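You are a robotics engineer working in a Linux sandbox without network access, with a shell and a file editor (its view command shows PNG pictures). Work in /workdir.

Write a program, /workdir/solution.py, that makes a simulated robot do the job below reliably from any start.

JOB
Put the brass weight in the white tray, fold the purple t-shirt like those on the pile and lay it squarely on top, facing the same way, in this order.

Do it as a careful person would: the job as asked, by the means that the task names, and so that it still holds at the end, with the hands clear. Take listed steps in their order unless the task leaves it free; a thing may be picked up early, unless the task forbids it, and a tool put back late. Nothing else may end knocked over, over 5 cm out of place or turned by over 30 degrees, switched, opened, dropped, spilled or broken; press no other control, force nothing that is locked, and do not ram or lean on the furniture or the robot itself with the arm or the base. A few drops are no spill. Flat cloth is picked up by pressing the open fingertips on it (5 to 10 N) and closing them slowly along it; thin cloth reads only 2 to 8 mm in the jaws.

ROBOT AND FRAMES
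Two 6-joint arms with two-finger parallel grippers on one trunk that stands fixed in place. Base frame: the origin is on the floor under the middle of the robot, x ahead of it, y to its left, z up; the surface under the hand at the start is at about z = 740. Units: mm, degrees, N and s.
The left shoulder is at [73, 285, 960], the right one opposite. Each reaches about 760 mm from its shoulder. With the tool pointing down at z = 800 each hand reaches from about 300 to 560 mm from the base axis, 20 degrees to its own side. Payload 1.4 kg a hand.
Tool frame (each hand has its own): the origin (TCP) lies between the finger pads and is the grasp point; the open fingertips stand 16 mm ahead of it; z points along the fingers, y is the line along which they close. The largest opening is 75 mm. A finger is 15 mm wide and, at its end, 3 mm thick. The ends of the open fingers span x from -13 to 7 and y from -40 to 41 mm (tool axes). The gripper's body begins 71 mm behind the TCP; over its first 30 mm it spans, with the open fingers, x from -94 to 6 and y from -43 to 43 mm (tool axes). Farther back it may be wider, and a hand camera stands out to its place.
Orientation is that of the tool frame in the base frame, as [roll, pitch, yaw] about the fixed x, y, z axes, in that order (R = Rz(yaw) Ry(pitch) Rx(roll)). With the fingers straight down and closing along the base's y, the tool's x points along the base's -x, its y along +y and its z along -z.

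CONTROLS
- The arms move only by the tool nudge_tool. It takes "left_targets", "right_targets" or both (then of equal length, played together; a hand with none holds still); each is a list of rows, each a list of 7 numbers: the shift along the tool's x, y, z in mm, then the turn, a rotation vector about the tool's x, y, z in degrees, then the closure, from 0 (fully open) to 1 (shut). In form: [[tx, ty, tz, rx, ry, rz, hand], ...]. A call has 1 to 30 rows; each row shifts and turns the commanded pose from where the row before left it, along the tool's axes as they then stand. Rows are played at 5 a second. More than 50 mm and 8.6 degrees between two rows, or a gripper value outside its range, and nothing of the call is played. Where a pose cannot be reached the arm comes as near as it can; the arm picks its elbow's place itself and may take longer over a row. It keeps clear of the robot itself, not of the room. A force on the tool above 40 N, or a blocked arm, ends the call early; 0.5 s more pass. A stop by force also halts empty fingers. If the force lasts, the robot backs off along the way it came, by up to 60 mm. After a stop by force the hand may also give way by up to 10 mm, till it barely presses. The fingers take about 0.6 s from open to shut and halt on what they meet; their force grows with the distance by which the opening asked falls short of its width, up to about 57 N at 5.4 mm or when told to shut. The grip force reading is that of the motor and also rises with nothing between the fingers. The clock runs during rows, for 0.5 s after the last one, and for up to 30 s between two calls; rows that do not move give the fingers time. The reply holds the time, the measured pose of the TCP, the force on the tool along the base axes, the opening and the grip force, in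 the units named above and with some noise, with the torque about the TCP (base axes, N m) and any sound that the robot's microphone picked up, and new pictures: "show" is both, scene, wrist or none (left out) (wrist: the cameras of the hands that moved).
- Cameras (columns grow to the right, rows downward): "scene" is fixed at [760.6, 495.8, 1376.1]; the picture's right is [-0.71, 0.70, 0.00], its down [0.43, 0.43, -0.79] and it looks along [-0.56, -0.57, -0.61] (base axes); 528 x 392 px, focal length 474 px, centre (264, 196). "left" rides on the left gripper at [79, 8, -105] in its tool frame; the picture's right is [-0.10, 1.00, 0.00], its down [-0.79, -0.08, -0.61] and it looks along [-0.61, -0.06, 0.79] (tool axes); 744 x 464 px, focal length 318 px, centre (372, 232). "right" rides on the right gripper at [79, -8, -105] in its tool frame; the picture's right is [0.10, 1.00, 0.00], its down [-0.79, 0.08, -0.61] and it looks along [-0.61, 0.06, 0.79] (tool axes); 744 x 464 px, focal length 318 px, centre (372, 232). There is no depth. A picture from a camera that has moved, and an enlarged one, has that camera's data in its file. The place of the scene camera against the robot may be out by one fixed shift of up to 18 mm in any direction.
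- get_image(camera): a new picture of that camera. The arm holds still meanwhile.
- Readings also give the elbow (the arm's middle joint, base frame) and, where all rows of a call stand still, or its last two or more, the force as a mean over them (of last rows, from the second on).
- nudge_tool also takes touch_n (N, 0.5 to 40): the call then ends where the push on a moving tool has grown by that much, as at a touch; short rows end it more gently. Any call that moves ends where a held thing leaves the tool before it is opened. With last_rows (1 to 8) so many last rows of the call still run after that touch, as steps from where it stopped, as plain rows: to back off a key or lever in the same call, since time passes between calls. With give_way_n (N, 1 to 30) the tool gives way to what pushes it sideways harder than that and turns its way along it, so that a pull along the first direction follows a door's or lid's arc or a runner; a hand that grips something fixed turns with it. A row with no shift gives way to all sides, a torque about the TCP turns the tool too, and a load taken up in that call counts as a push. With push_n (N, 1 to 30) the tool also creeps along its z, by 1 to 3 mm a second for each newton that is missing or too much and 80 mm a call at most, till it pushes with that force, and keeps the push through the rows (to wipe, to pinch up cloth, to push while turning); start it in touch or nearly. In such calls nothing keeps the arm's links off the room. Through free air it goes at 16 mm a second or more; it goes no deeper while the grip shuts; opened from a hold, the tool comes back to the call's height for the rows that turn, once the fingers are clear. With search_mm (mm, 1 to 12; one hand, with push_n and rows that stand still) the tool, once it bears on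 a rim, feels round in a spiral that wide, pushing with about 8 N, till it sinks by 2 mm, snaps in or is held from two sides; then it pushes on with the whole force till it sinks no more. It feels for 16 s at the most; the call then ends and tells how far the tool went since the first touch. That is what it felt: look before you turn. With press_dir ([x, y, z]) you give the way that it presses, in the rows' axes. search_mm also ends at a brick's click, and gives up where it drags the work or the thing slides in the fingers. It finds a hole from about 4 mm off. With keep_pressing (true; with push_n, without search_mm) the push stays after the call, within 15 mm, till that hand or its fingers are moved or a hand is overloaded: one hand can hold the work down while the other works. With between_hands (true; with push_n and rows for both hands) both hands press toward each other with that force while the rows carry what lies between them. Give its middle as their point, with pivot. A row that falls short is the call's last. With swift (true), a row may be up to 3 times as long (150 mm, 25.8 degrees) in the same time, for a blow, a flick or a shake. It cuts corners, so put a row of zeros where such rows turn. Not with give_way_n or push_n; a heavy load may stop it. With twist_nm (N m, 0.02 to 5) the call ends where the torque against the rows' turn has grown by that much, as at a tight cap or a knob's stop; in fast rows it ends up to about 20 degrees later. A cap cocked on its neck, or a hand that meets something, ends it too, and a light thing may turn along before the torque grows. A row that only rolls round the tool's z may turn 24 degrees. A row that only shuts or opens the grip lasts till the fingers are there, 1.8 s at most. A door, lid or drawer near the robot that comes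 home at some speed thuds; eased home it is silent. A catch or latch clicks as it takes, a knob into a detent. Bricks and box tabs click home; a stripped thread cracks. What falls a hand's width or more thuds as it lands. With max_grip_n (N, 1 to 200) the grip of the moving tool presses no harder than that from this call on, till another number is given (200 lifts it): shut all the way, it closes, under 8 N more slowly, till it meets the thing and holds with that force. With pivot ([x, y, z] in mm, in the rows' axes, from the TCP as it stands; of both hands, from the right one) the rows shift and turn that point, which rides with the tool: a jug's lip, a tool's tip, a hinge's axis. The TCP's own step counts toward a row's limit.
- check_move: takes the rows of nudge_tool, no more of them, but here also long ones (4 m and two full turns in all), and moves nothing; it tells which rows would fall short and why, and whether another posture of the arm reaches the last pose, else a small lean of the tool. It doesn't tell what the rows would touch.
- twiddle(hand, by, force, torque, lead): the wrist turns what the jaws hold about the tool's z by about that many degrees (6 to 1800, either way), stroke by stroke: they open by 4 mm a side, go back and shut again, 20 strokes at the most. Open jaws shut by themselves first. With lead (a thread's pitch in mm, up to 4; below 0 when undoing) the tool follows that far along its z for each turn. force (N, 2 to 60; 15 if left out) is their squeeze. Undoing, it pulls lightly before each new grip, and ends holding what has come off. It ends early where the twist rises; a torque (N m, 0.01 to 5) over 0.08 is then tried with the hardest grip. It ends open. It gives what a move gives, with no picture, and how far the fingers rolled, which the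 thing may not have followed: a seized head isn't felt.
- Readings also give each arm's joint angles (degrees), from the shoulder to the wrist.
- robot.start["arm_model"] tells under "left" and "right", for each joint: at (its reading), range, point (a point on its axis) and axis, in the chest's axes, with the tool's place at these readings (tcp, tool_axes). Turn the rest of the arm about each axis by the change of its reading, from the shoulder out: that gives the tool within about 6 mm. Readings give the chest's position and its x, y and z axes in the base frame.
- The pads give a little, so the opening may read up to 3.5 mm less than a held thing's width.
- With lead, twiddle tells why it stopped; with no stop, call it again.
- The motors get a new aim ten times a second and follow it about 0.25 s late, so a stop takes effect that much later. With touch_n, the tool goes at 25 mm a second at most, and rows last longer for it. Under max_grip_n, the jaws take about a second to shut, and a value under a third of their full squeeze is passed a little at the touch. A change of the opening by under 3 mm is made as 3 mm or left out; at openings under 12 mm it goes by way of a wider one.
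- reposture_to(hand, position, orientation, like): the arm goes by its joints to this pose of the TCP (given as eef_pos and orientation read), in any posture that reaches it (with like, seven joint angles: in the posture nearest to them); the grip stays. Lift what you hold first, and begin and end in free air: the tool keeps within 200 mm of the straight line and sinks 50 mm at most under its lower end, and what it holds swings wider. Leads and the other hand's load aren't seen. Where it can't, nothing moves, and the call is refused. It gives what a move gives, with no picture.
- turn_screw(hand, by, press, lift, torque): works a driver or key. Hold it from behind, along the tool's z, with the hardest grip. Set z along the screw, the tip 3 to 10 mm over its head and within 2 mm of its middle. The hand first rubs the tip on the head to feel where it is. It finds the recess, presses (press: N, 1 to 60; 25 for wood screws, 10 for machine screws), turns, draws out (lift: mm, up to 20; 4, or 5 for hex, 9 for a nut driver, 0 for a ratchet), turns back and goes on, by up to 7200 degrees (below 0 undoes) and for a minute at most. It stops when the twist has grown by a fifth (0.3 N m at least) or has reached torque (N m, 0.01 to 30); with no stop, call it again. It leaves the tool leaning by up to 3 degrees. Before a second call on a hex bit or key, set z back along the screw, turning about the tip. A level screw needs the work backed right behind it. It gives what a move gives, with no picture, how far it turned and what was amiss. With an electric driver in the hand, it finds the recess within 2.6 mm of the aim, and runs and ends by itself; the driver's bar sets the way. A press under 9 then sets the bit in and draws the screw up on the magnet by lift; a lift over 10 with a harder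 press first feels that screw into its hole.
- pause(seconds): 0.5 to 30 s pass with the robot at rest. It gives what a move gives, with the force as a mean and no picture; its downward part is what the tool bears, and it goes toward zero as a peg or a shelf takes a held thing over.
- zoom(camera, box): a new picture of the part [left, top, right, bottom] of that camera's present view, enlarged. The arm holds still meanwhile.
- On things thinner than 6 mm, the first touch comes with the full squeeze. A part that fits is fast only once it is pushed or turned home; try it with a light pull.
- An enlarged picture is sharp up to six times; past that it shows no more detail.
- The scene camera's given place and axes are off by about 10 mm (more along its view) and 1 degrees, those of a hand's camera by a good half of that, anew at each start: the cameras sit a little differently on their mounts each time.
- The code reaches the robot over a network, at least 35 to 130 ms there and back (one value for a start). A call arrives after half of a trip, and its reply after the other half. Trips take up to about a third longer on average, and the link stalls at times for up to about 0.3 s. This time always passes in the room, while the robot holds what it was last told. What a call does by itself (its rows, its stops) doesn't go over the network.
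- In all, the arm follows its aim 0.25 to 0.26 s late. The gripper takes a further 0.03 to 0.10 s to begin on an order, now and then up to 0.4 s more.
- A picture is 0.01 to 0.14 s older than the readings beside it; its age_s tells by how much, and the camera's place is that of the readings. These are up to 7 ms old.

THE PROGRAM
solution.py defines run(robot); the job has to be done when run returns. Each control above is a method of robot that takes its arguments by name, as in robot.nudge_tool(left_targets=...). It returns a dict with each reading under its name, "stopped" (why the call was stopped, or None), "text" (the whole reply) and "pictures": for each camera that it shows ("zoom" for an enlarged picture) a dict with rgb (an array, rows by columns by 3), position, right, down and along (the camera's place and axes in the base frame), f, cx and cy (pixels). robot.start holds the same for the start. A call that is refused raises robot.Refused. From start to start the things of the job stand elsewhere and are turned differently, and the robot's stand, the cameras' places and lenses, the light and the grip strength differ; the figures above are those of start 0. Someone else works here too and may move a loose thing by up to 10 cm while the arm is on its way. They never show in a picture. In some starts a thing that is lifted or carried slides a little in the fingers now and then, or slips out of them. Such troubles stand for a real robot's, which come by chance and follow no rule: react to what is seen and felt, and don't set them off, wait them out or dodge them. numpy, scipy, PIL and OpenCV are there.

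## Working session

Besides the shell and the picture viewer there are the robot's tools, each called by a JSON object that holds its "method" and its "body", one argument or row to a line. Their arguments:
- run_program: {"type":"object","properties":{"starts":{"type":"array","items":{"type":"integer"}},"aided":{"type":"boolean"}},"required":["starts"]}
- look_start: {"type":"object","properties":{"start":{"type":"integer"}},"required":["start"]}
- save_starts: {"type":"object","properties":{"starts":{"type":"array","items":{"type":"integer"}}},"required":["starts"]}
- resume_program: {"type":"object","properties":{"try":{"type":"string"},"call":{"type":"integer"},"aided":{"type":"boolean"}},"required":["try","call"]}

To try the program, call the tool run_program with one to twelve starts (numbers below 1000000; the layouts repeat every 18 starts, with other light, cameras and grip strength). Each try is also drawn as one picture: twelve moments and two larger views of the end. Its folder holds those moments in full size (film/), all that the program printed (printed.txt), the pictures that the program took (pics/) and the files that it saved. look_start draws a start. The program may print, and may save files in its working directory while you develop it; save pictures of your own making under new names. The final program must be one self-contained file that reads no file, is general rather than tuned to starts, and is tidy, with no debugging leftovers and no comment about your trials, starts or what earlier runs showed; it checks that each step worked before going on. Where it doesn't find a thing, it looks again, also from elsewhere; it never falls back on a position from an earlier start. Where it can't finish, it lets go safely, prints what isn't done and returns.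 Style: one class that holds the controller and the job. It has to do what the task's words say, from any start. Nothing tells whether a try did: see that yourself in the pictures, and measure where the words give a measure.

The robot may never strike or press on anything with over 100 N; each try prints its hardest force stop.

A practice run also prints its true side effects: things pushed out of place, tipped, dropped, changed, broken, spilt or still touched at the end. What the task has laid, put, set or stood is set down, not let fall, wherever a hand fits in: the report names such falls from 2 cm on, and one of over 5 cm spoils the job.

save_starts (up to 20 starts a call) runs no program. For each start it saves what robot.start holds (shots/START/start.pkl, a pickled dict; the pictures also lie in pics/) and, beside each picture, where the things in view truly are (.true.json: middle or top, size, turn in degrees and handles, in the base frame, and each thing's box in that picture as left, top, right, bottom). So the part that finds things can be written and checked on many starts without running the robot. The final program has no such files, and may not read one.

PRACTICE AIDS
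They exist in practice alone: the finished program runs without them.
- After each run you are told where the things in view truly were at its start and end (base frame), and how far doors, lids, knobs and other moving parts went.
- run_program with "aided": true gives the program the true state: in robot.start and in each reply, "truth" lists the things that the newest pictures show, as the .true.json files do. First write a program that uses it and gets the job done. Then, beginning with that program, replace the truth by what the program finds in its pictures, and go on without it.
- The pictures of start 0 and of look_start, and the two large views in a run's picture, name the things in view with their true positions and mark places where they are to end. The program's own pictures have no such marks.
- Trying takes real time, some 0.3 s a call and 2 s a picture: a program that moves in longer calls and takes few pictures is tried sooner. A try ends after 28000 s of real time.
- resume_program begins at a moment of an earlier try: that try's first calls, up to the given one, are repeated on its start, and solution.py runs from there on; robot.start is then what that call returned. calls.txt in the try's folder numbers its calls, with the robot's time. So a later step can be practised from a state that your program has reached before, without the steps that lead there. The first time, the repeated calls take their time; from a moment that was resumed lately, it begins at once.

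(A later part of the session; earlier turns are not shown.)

View /workdir/dev/m_scene.png

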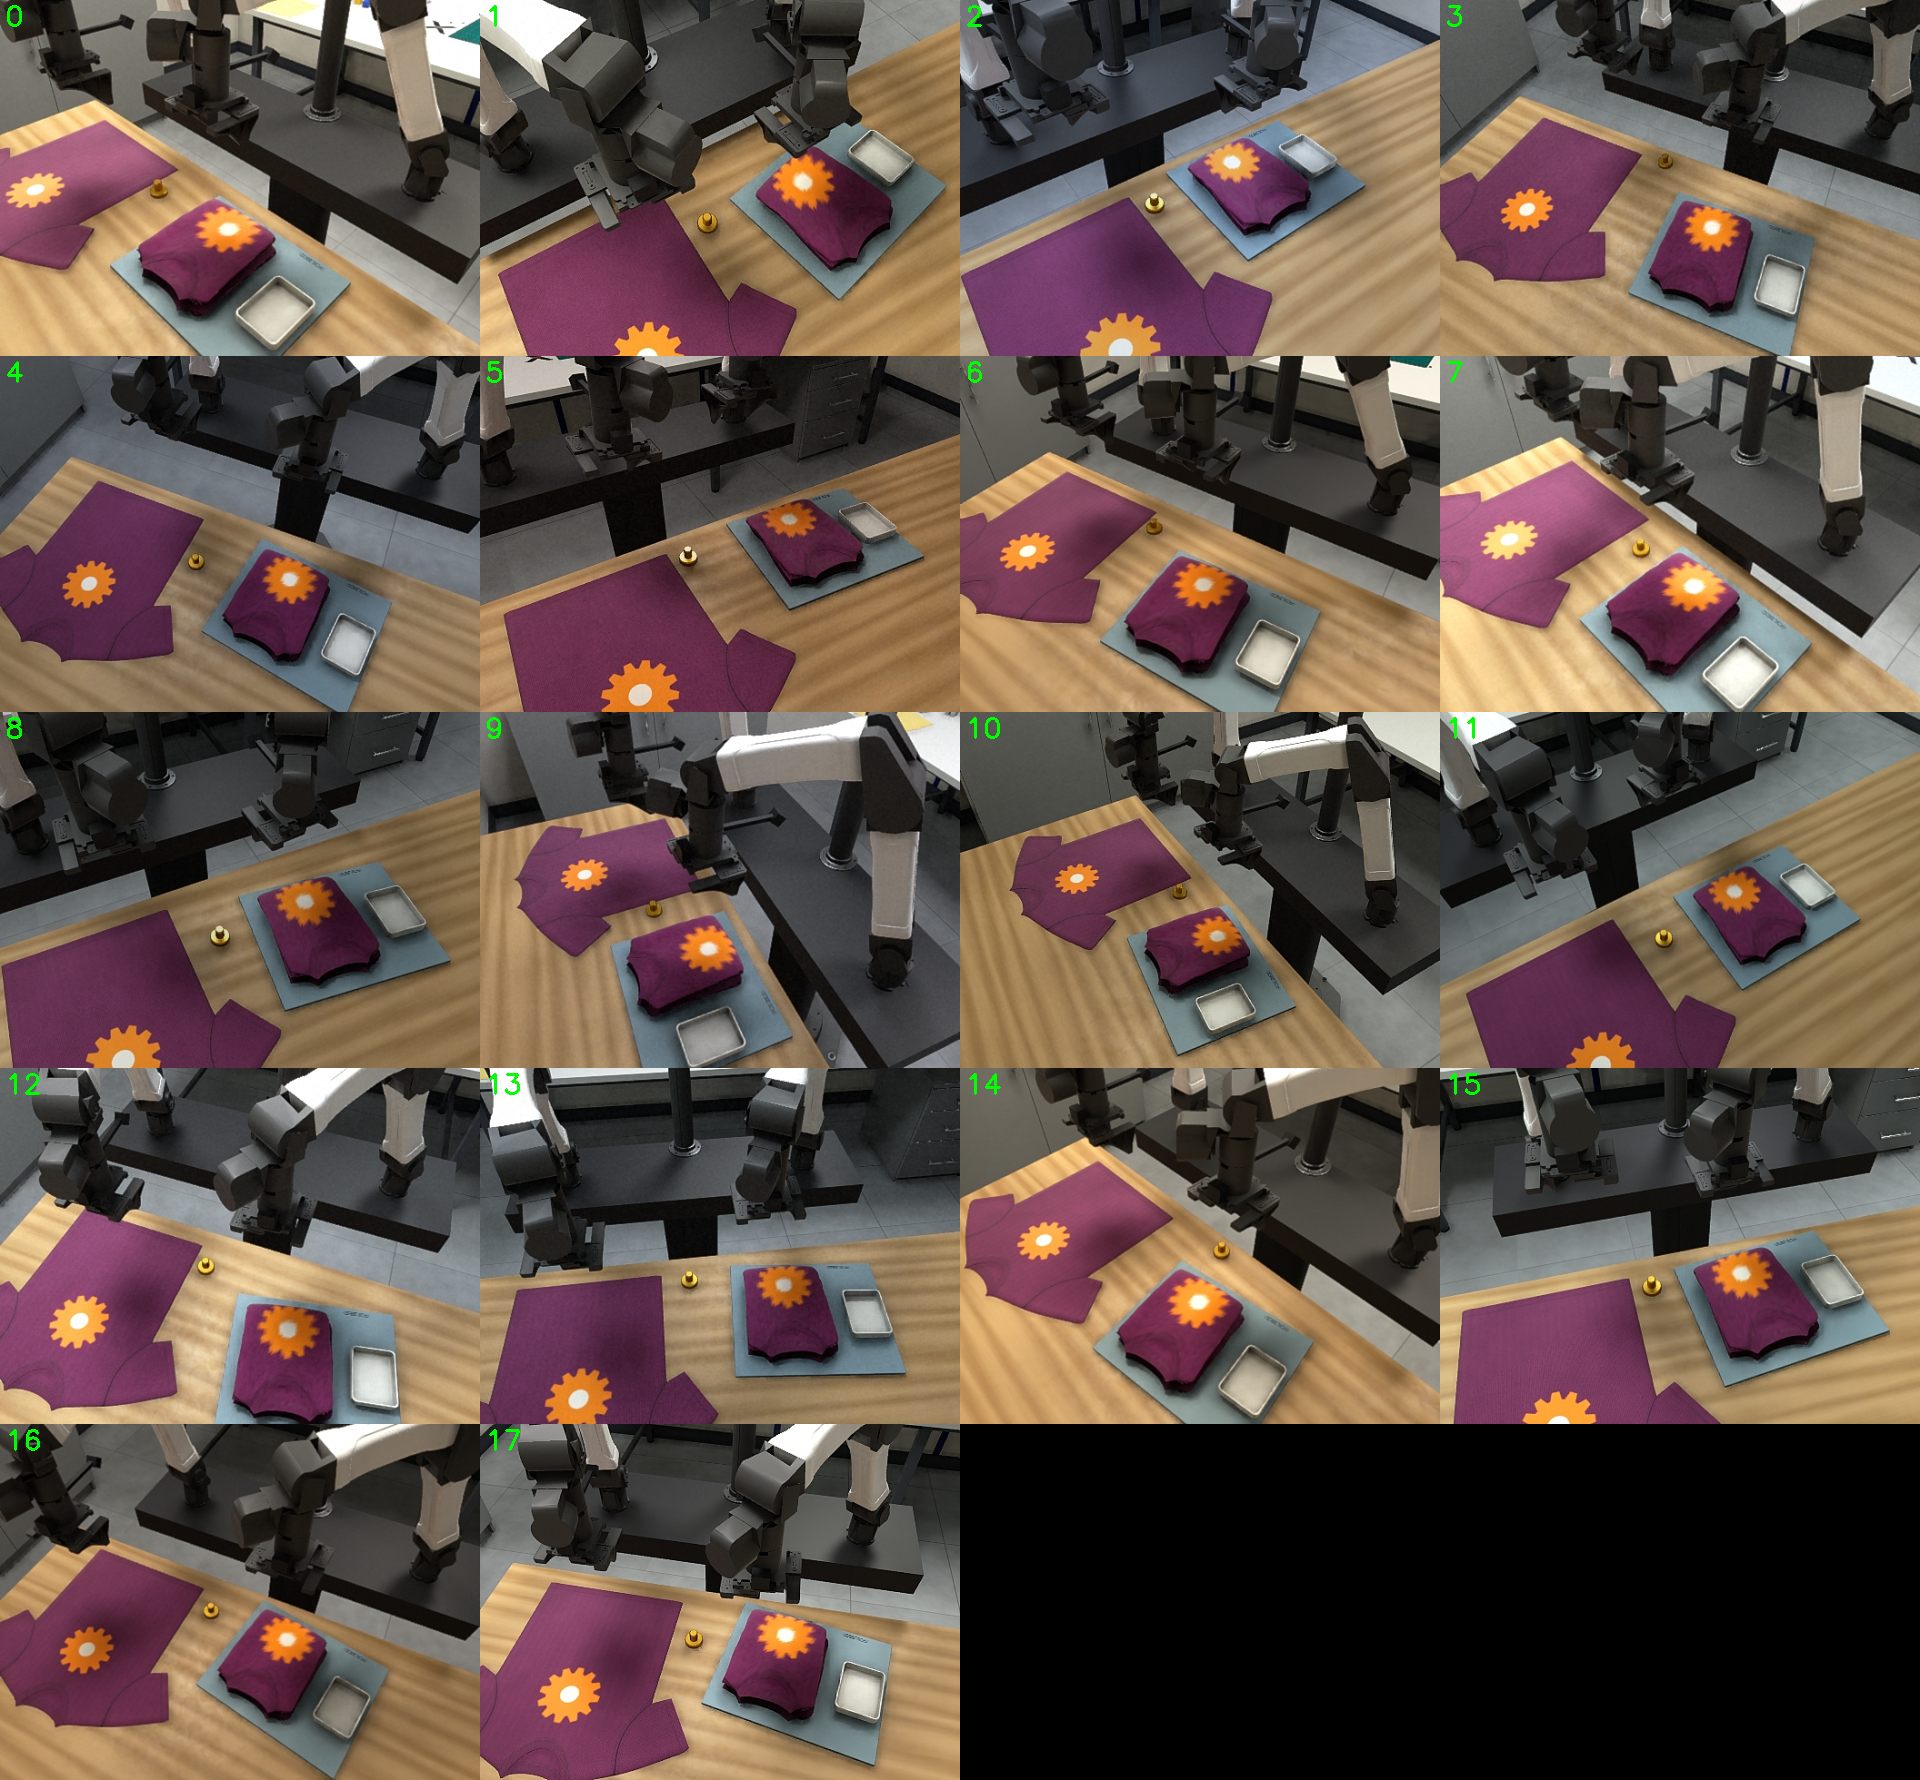

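View /workdir/dev/m_left.png

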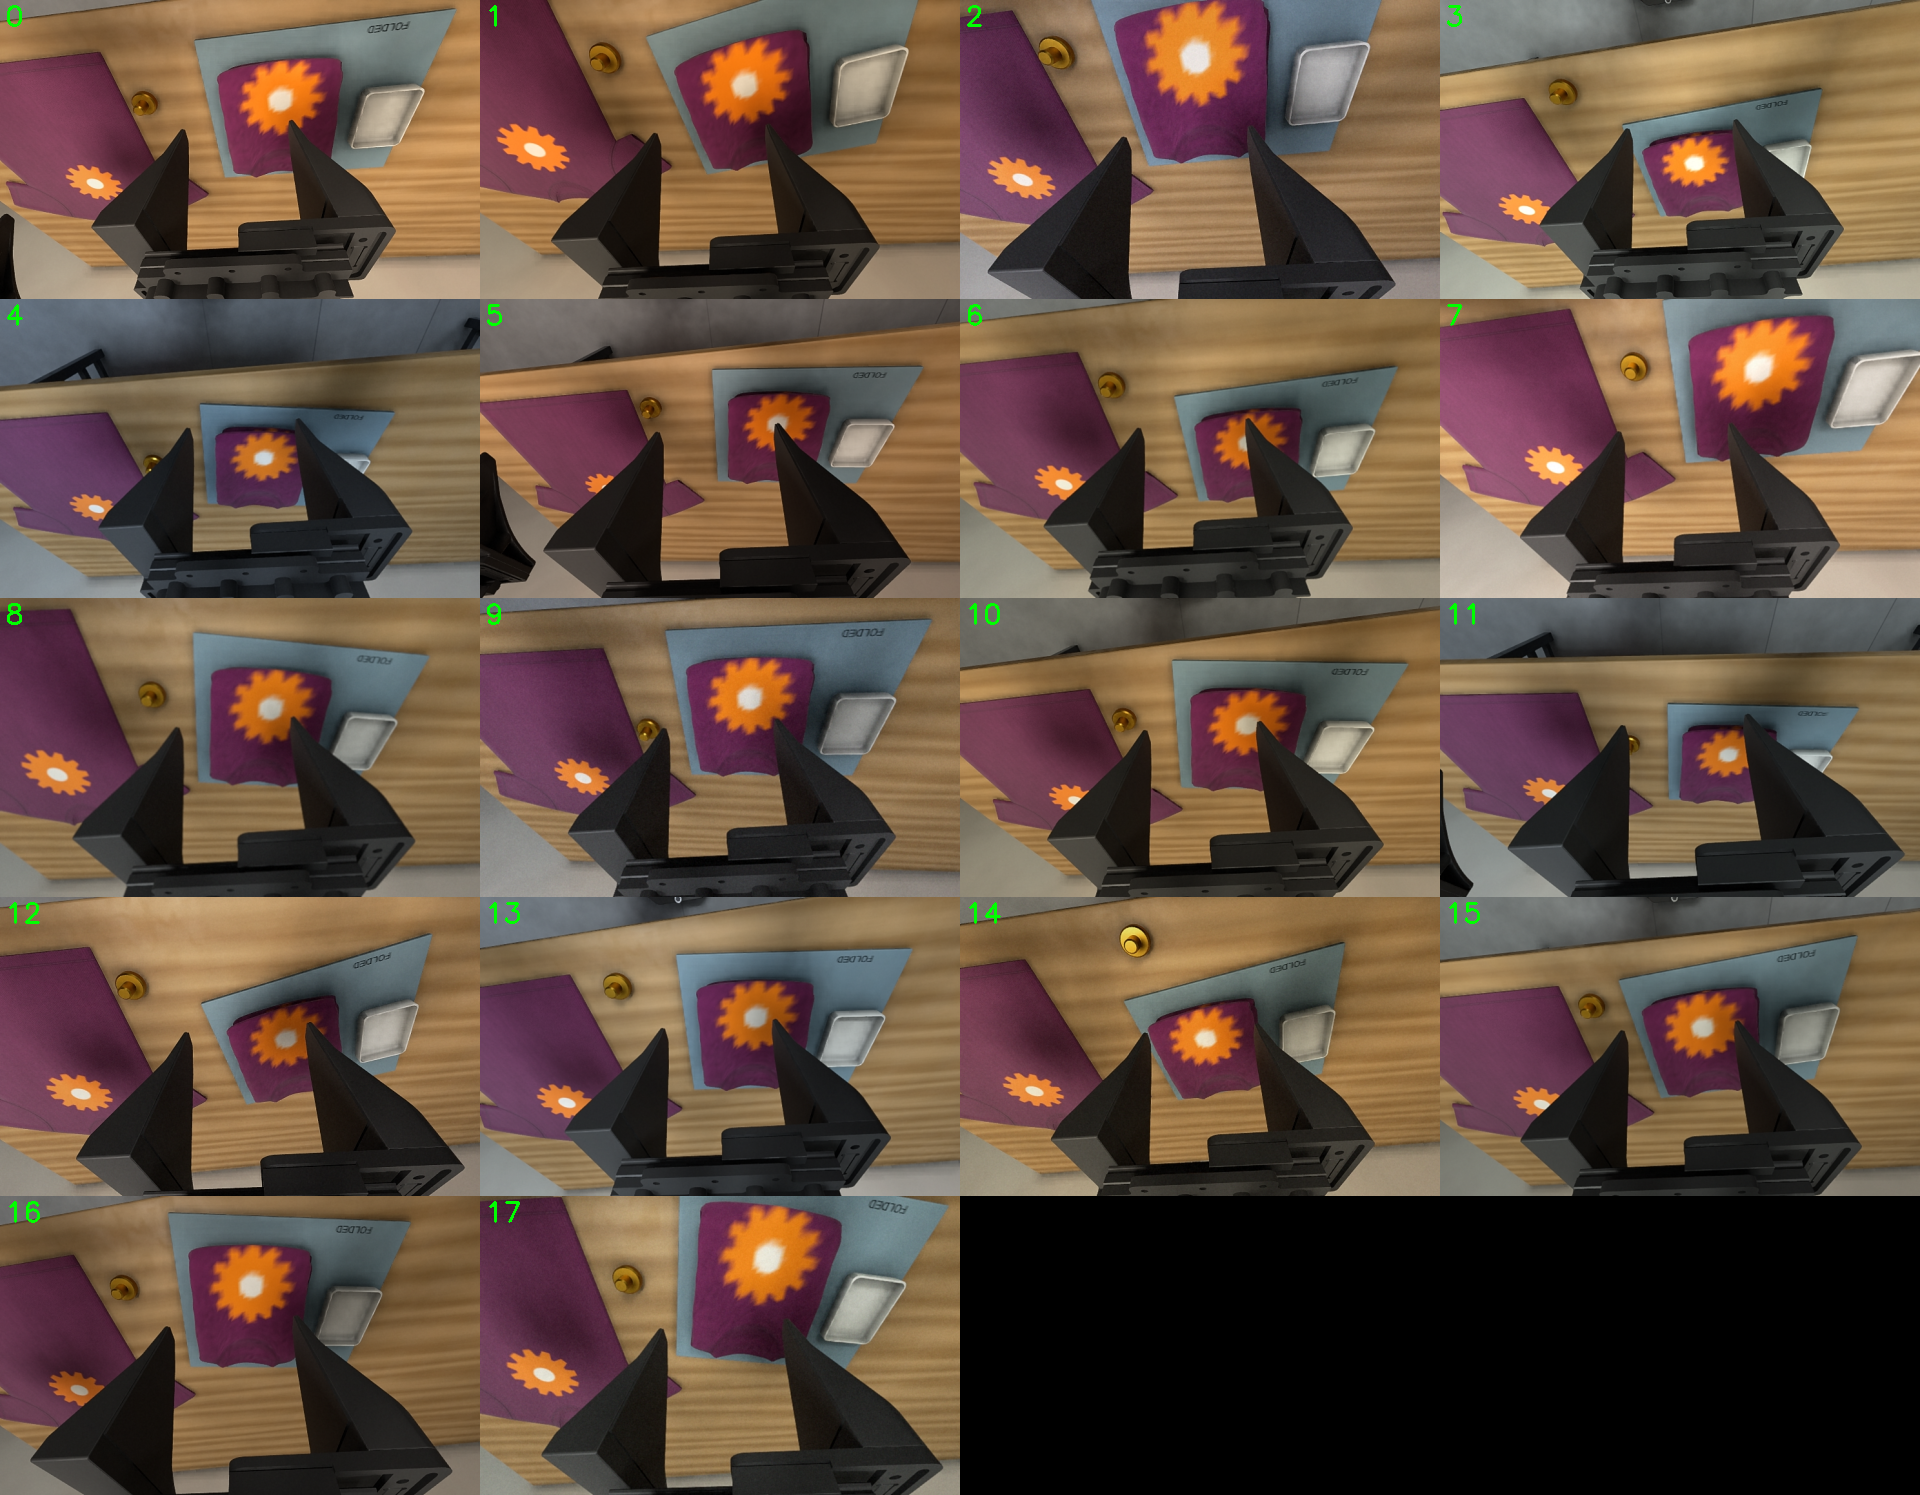

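View /workdir/dev/m_right.png

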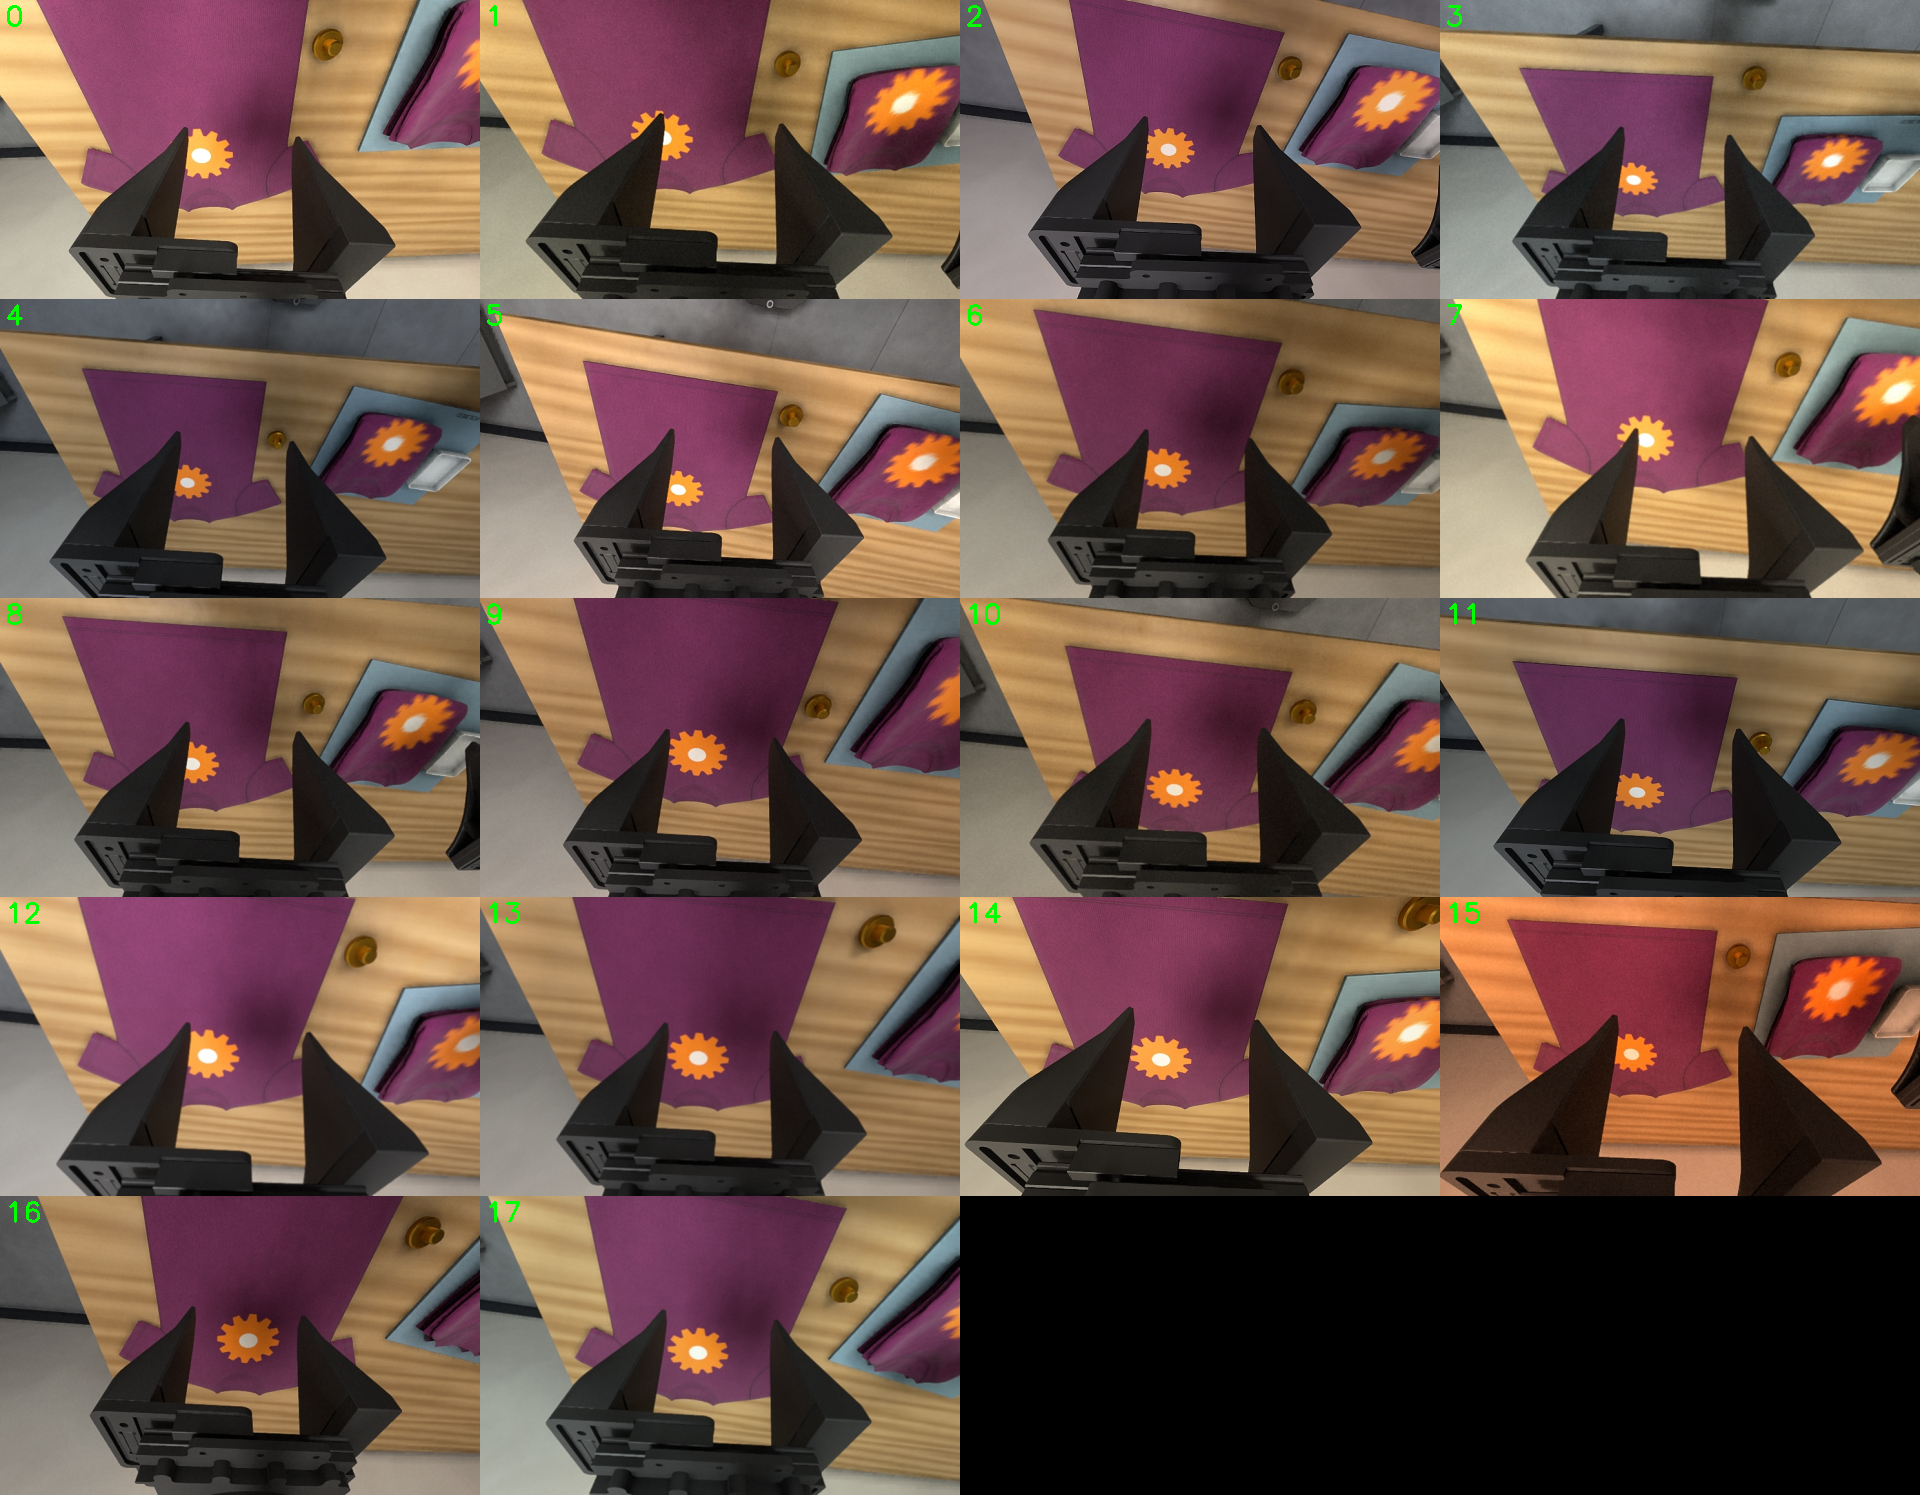

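```bash
cd /workdir && cat > solution.py <<'E'
import numpy as np, time, os
def run(robot):
    print(os.getcwd(), robot.start.keys())
    t=time.time()
    robot.zoom(camera='right', box=[240,230,420,350])
    robot.zoom(camera='scene', box=[135,205,325,355])
    robot.zoom(camera='left', box=[320,70,560,290])
    robot.zoom(camera='right', box=[560,0,744,240])
    robot.zoom(camera='scene', box=[140,180,220,240])
    print('t',time.time()-t)
    for rows in ([[0,0,0,0,0,0,0]],[[0,0,0,0,0,0,0]],[[-20,0,0,0,0,0,0]]*3,[[0,0,0,0,0,0,0]]*3,[[0,0,20,0,0,0,0]]*5,[[0,0,0,0,0,0,0]]*3,[[0,0,-20,0,0,0,0]]*5,[[20,0,0,0,0,0,0]]*3,[[0,0,0,0,0,0,0]]*20):
        t=time.time()
        r=robot.nudge_tool(right_targets=rows)
        print(rows[0],len(rows),r['time'],r['right_eef_pos'],r['right_orientation'],r['right_contact_force'],round(time.time()-t,2))
    print(r['text']); print(r.keys())
    r=robot.check_move(right_targets=[[-100,0,100,0,0,0,0],[-100,0,100,0,0,0,0],[-100,0,0,0,0,0,0]])
    print(r)
    r=robot.get_image(camera='right')
    print({k:v for k,v in r.items() if k!='pictures'})
E
```

```text
(no output)
```

{"method": "run_program", "body": {
  "starts": [0],
  "aided": true
}}

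```text
start 0: the program ran to its end; ended at 15 s after 16 calls; force stops 0; side effects: none; picture: runs/002_start0/film.png
truly, at the start (base frame, mm): brass weight middle [332.0, -154.0, 757.0], turned 71.0 degrees; white tray top [392.0, 241.0, 752.0], turned 90.0 degrees; purple t-shirt middle [479.0, -355.0, 742.0], its own corners (two of the hem, then the upper outer ends) [[248.0, -188.0, 742.0], [248.0, -521.0, 742.0], [594.0, -607.0, 743.0], [594.0, -103.0, 743.0]], the middle of its top edge [682.0, -355.0, 742.0], 100% lying open; folded purple t-shirt middle [388.0, 68.0, 779.0], turned -88.0 degrees; folded purple t-shirt middle [398.0, 73.0, 758.0], turned -91.0 degrees; shirt pile board middle [384.0, 123.0, 744.0], turned -90.0 degrees; white tray middle [392.0, 241.0, 759.0], turned -90.0 degrees
truly, at the end (base frame, mm): brass weight middle [332.0, -154.0, 757.0], turned 71.0 degrees; white tray top [392.0, 241.0, 752.0], turned 90.0 degrees; purple t-shirt middle [479.0, -355.0, 742.0], its own corners (two of the hem, then the upper outer ends) [[248.0, -188.0, 742.0], [248.0, -521.0, 742.0], [594.0, -607.0, 743.0], [594.0, -103.0, 743.0]], the middle of its top edge [682.0, -355.0, 742.0], 100% lying open; folded purple t-shirt middle [388.0, 68.0, 779.0], turned -88.0 degrees; folded purple t-shirt middle [398.0, 73.0, 758.0], turned -91.0 degrees; shirt pile board middle [384.0, 123.0, 744.0], turned -90.0 degrees; white tray middle [392.0, 241.0, 759.0], turned -90.0 degrees
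nd 0.0 degrees; no clear posture reaches the last pose from here)", 'truth': [{'name': 'brass weight', 'centre': [332.0, -154.0, 757.0], 'size': [40.0, 40.0, 34.0], 'yaw': 71.0, 'tilt': 0, 'foot_top_z': [740.0, 774.0]}, {'name': 'white tray', 'top': [392.0, 241.0, 752.0], 'size': [74.0, 98.0], 'yaw': 90.0}, {'name': 'purple t-shirt', 'centre': [479.0, -355.0, 742.0], 'corners': [[248.0, -188.0, 742.0], [248.0, -521.0, 742.0], [594.0, -607.0, 743.0], [594.0, -103.0, 743.0]], 'top_z': 748.0, 'own_corners': [[248.0, -188.0, 742.0], [248.0, -521.0, 742.0], [594.0, -607.0, 743.0], [594.0, -103.0, 743.0]], 'lies_open': 1.0, 'neck': [682.0, -355.0, 742.0]}, {'name': 'folded purple t-shirt', 'centre': [388.0, 68.0, 779.0], 'size': [189.0, 229.0, 21.0], 'yaw': -88.0, 'tilt': 0, 'foot_top_z': [769.0, 790.0]}, {'name': 'folded purple t-shirt', 'centre': [398.0, 73.0, 758.0], 'size': [189.0, 229.0, 21.0], 'yaw': -91.0, 'tilt': 0, 'foot_top_z': [746.0, 770.0]}, {'name': 'shirt pile board', 'centre': [384.0, 123.0, 744.0], 'size': [340.0, 280.0, 8.0], 'yaw': -90.0, 'tilt': 0, 'foot_top_z': [740.0, 748.0]}, {'name': 'white tray', 'centre': [392.0, 241.0, 759.0], 'size': [85.0, 110.0, 22.0], 'yaw': -90.0, 'tilt': 0, 'foot_top_z': [748.0, 770.0]}], 'pictures': {}}
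{'stopped': None, 'text': 'taken', 'taken': '', 'truth': [{'name': 'brass weight', 'centre': [332.0, -154.0, 757.0], 'size': [40.0, 40.0, 34.0], 'yaw': 71.0, 'tilt': 0, 'foot_top_z': [740.0, 774.0]}, {'name': 'white tray', 'top': [392.0, 241.0, 752.0], 'size': [74.0, 98.0], 'yaw': 90.0}, {'name': 'purple t-shirt', 'centre': [479.0, -355.0, 742.0], 'corners': [[248.0, -188.0, 742.0], [248.0, -521.0, 742.0], [594.0, -607.0, 743.0], [594.0, -103.0, 743.0]], 'top_z': 748.0, 'own_corners': [[248.0, -188.0, 742.0], [248.0, -521.0, 742.0], [594.0, -607.0, 743.0], [594.0, -103.0, 743.0]], 'lies_open': 1.0, 'neck': [682.0, -355.0, 742.0]}, {'name': 'folded purple t-shirt', 'centre': [388.0, 68.0, 779.0], 'size': [189.0, 229.0, 21.0], 'yaw': -88.0, 'tilt': 0, 'foot_top_z': [769.0, 790.0]}, {'name': 'folded purple t-shirt', 'centre': [398.0, 73.0, 758.0], 'size': [189.0, 229.0, 21.0], 'yaw': -91.0, 'tilt': 0, 'foot_top_z': [746.0, 770.0]}, {'name': 'shirt pile board', 'centre': [384.0, 123.0, 744.0], 'size': [340.0, 280.0, 8.0], 'yaw': -90.0, 'tilt': 0, 'foot_top_z': [740.0, 748.0]}, {'name': 'white tray', 'centre': [392.0, 241.0, 759.0], 'size': [85.0, 110.0, 22.0], 'yaw': -90.0, 'tilt': 0, 'foot_top_z': [748.0, 770.0]}]}
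```

```bash
cd /workdir; ls -R runs | head -60; cut -c1-900 runs/002_start0/printed.txt; cat runs/002_start0/calls.txt
```

```text
runs:
002_start0

runs/002_start0:
calls.txt
film
film.png
pics
printed.txt
solution.py

runs/002_start0/film:
00_0s.png
01_0s.png
02_6s.png
03_6s.png
04_6s.png
05_6s.png
06_15s.png
07_15s.png
08_15s.png
09_15s.png
10_15s.png
11_15s.png

runs/002_start0/pics:
000_left.json
000_left.png
000_right.json
000_right.png
000_scene.json
000_scene.png
001_zoom.json
001_zoom.png
002_zoom.json
002_zoom.png
003_zoom.json
003_zoom.png
004_zoom.json
004_zoom.png
005_zoom.json
005_zoom.png
018_right.json
018_right.png
/workdir/runs/002_start0 dict_keys(['stopped', 'text', 'time', 'left_eef_pos', 'left_orientation', 'left_contact_force', 'left_moment', 'left_gripper_width', 'left_grip_force', 'left_joint angles', 'left_elbow', 'right_eef_pos', 'right_orientation', 'right_contact_force', 'right_moment', 'right_gripper_width', 'right_grip_force', 'right_joint angles', 'right_elbow', 'chest position', 'chest axes', 'truth', 'pictures', 'arm_model'])
t 3.561999559402466
[0, 0, 0, 0, 0, 0, 0] 1 1.2 [355.0, -284.7, 952.1] [179.5, 0.4, 180.0] [-1.0, -0.1, 0.5] 0.97
[0, 0, 0, 0, 0, 0, 0] 1 2.0 [355.0, -284.7, 952.1] [179.5, 0.4, 180.0] [0.3, 0.7, 0.0] 0.92
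[-20, 0, 0, 0, 0, 0, 0] 3 3.2 [413.6, -284.2, 953.6] [179.5, 1.0, 179.9] [-5.4, 0.1, -1.9] 1.26
[0, 0, 0, 0, 0, 0, 0] 3 4.4 [414.0, -284.1, 953.6] [179.5, 1.1, 179.9] [-3.6, 0.4, -2.2] 1.0
[0, 0, 20, 0, 0, 0, 0] 5 6.0 [417.1, -284.1, 858.0] [179.5, 1.1, 179.8] [-0.3, 0.4, 2.7] 1.61
[0, 0, 0, 0, 0, 0, 0] 3 7.2 [417.1, -283.6, 857.9] [179.5, 1.1, 179.9] [-0.3, 0.5, 1.2] 1.62
[0, 0, -20, 0, 0, 0, 0] 5 8.8 [414.4, -283.7, 945.2] [179.5, -0.6, 180.0] [-1.5, -0.4, -1.9] 2.12
[20, 0, 0, 0, 0, 0, 0] 3 9.9 [355.0, -284.7, 951.0] [179.5, -0.4, 180.0] [5.0, 0.2, 1.7] 1.24
[0, 0, 0, 0, 0, 0, 0] 20 14.5 [354.7, -284.7, 950.9] [179.5, -0.4, 180.0] [3.7, 0.5, 0.4] 4.13
time: 14.5
left_eef_pos: [274.1, 15.6, 953.6]
left_orientation: [-179.9, 0.6, 179.8]
left_contact_force: [-0.5, -0.7, -0.2]
left_mean force: [-0.21, 0.11, 0.06]
left_moment: [-0.02, 0.0, 0.0]
left_gripper_width: 75.0
left_grip_force: 0.1
left_joint angles: [47.9, 24.5, 0.0, 80.6, 74.4, 90.4, 47.7]
left_elbow: [147.2, 204.0, 1199.9]
right_eef_pos: [354.7, -284.7, 950.9]
right_orientation: [179.5, -0.4, 180.0]
right_contact_force: [3.7, 0.5, 0.4]
right_mean force: [3.08, -0.01, 1.03]
right_moment: [-0.01, 0.03, 0.04]
right_gripper_width: 75.0
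right_grip_force: 0.0
right_joint angles: [2.3, 15.3, 0.0, 93.9, 71.3, 89.5, 2.3]
right_elbow: [149.1, -296.0, 1215.1]
right joints allow a turn about the tool's z of: [120.0, -120.0]
chest position: [0.0, -0.0, 960.0]
chest axes: [[1.0, 0.0, 0.0], [0.0, 1.0, 0.0], [0.0, 0.0, 1.0]]
dict_keys(['stopped', 'text', 'time', 'left_eef_pos', 'left_orientation', 'left_contact_force', 'left_mean force', 'left_moment', 'left_gripper_width', 'left_grip_force', 'left_joint angles', 'left_elbow', 'right_eef_pos', 'right_orientation', 'right_contact_force', 'right_mean force', 'right_moment', 'right_gripper_width', 'right_grip_force', 'right_joint angles', 'right_elbow', "right joints allow a turn about the tool's z of", 'chest position', 'chest axes', 'truth', 'pictures'])
{'stopped': None, 'text': "right hand would fall short: row 2, 3 (row 2: the arm can't take that pose from this posture; short by 5.0 mm and 0.0 degrees; no clear posture reaches the last pose from here)", 'right hand would fall short': "row 2, 3 (row 2: the arm can't take that pose from this posture; short by 5.0 mm and 0.0 degrees; no clear posture reaches the last pose from here)", 'truth': [{'name': 'brass weight', 'centre': [332.0, -154.0, 757.0], 'size': [40.0, 40.0, 34.0], 'yaw': 71.0, 'tilt': 0, 'foot_top_z': [740.0, 774.0]}, {'name': 'white tray', 'top': [392.0, 241.0, 752.0], 'size': [74.0, 98.0], 'yaw': 90.0}, {'name': 'purple t-shirt', 'centre': [479.0, -355.0, 742.0], 'corners': [[248.0, -188.0, 742.0], [248.0, -521.0, 742.0], [594.0, -607.0, 743.0], [594.0, -103.0, 743.0]], 'top_z': 748.0, 'own_corners': [[248.0, -188.0, 742.0], [248.0, -521.0, 742.0], [594.0, -607.0, 743.0
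{'stopped': None, 'text': 'taken', 'taken': '', 'truth': [{'name': 'brass weight', 'centre': [332.0, -154.0, 757.0], 'size': [40.0, 40.0, 34.0], 'yaw': 71.0, 'tilt': 0, 'foot_top_z': [740.0, 774.0]}, {'name': 'white tray', 'top': [392.0, 241.0, 752.0], 'size': [74.0, 98.0], 'yaw': 90.0}, {'name': 'purple t-shirt', 'centre': [479.0, -355.0, 742.0], 'corners': [[248.0, -188.0, 742.0], [248.0, -521.0, 742.0], [594.0, -607.0, 743.0], [594.0, -103.0, 743.0]], 'top_z': 748.0, 'own_corners': [[248.0, -188.0, 742.0], [248.0, -521.0, 742.0], [594.0, -607.0, 743.0], [594.0, -103.0, 743.0]], 'lies_open': 1.0, 'neck': [682.0, -355.0, 742.0]}, {'name': 'folded purple t-shirt', 'centre': [388.0, 68.0, 779.0], 'size': [189.0, 229.0, 21.0], 'yaw': -88.0, 'tilt': 0, 'foot_top_z': [769.0, 790.0]}, {'name': 'folded purple t-shirt', 'centre': [398.0, 73.0, 758.0], 'size': [189.0, 229.0, 21.0], 'yaw': -91.0,
1 0.1 s zoom
2 0.2 s zoom
3 0.3 s zoom
4 0.3 s zoom
5 0.5 s zoom
6 1.2 s nudge_tool
7 2.0 s nudge_tool
8 3.2 s nudge_tool
9 4.4 s nudge_tool
10 6.0 s nudge_tool
11 7.2 s nudge_tool
12 8.8 s nudge_tool
13 9.9 s nudge_tool
14 14.5 s nudge_tool
15 14.6 s check_move
16 14.7 s get_image
```

```bash
cd /workdir && cat > dev/tile.py <<'E'
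import sys,cv2,numpy as np,os
def tile(files,out,w=640,cols=3):
    ims=[]
    for f in files:
        im=cv2.imread(f) if isinstance(f,str) else f
        im=cv2.resize(im,(w,int(round(w*im.shape[0]/im.shape[1]))),interpolation=cv2.INTER_AREA if im.shape[1]>w else cv2.INTER_CUBIC)
        if isinstance(f,str): cv2.putText(im,'/'.join(f.split('/')[-3:]).replace('pics/','').replace('runs/','').replace('.png',''),(4,16),0,0.5,(0,255,0),1)
        ims.append(im)
    rows=[]
    for r in range(0,len(ims),cols):
        R=ims[r:r+cols]; h=max(i.shape[0] for i in R)
        R=[np.pad(i,((0,h-i.shape[0]),(0,0),(0,0))) for i in R]+[np.zeros((h,w,3),np.uint8)]*(cols-len(R))
        rows.append(np.hstack(R))
    cv2.imwrite(out,np.vstack(rows))
if __name__=='__main__':
    tile(sys.argv[3:],'/workdir/dev/t.png',int(sys.argv[1]),int(sys.argv[2]))
E
python3 dev/tile.py 640 3 runs/002_start0/pics/00[1-5]_zoom.png runs/002_start0/film/11_15s.png; cat runs/002_start0/pics/00[12]_zoom.json; file runs/002_start0/pics/*.png runs/002_start0/film/11* runs/002_start0/film.png
```

```text
{"position": [275.4, -293.2, 1055.9], "right": [-0.0983, 0.9951, 0.0079], "down": [0.7823, 0.0724, 0.6186], "along": [0.615, 0.067, -0.7857], "f": 1231.3, "cx": 534.4, "cy": 7.7, "age_s": 0.039}{"position": [760.6, 495.8, 1376.1], "right": [-0.7126, 0.7016, 0.0], "down": [0.427, 0.4337, -0.7935], "along": [-0.5567, -0.5654, -0.6086], "f": 1239.0, "cx": 352.9, "cy": -23.5, "age_s": 0.075}bash: file: command not found
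```

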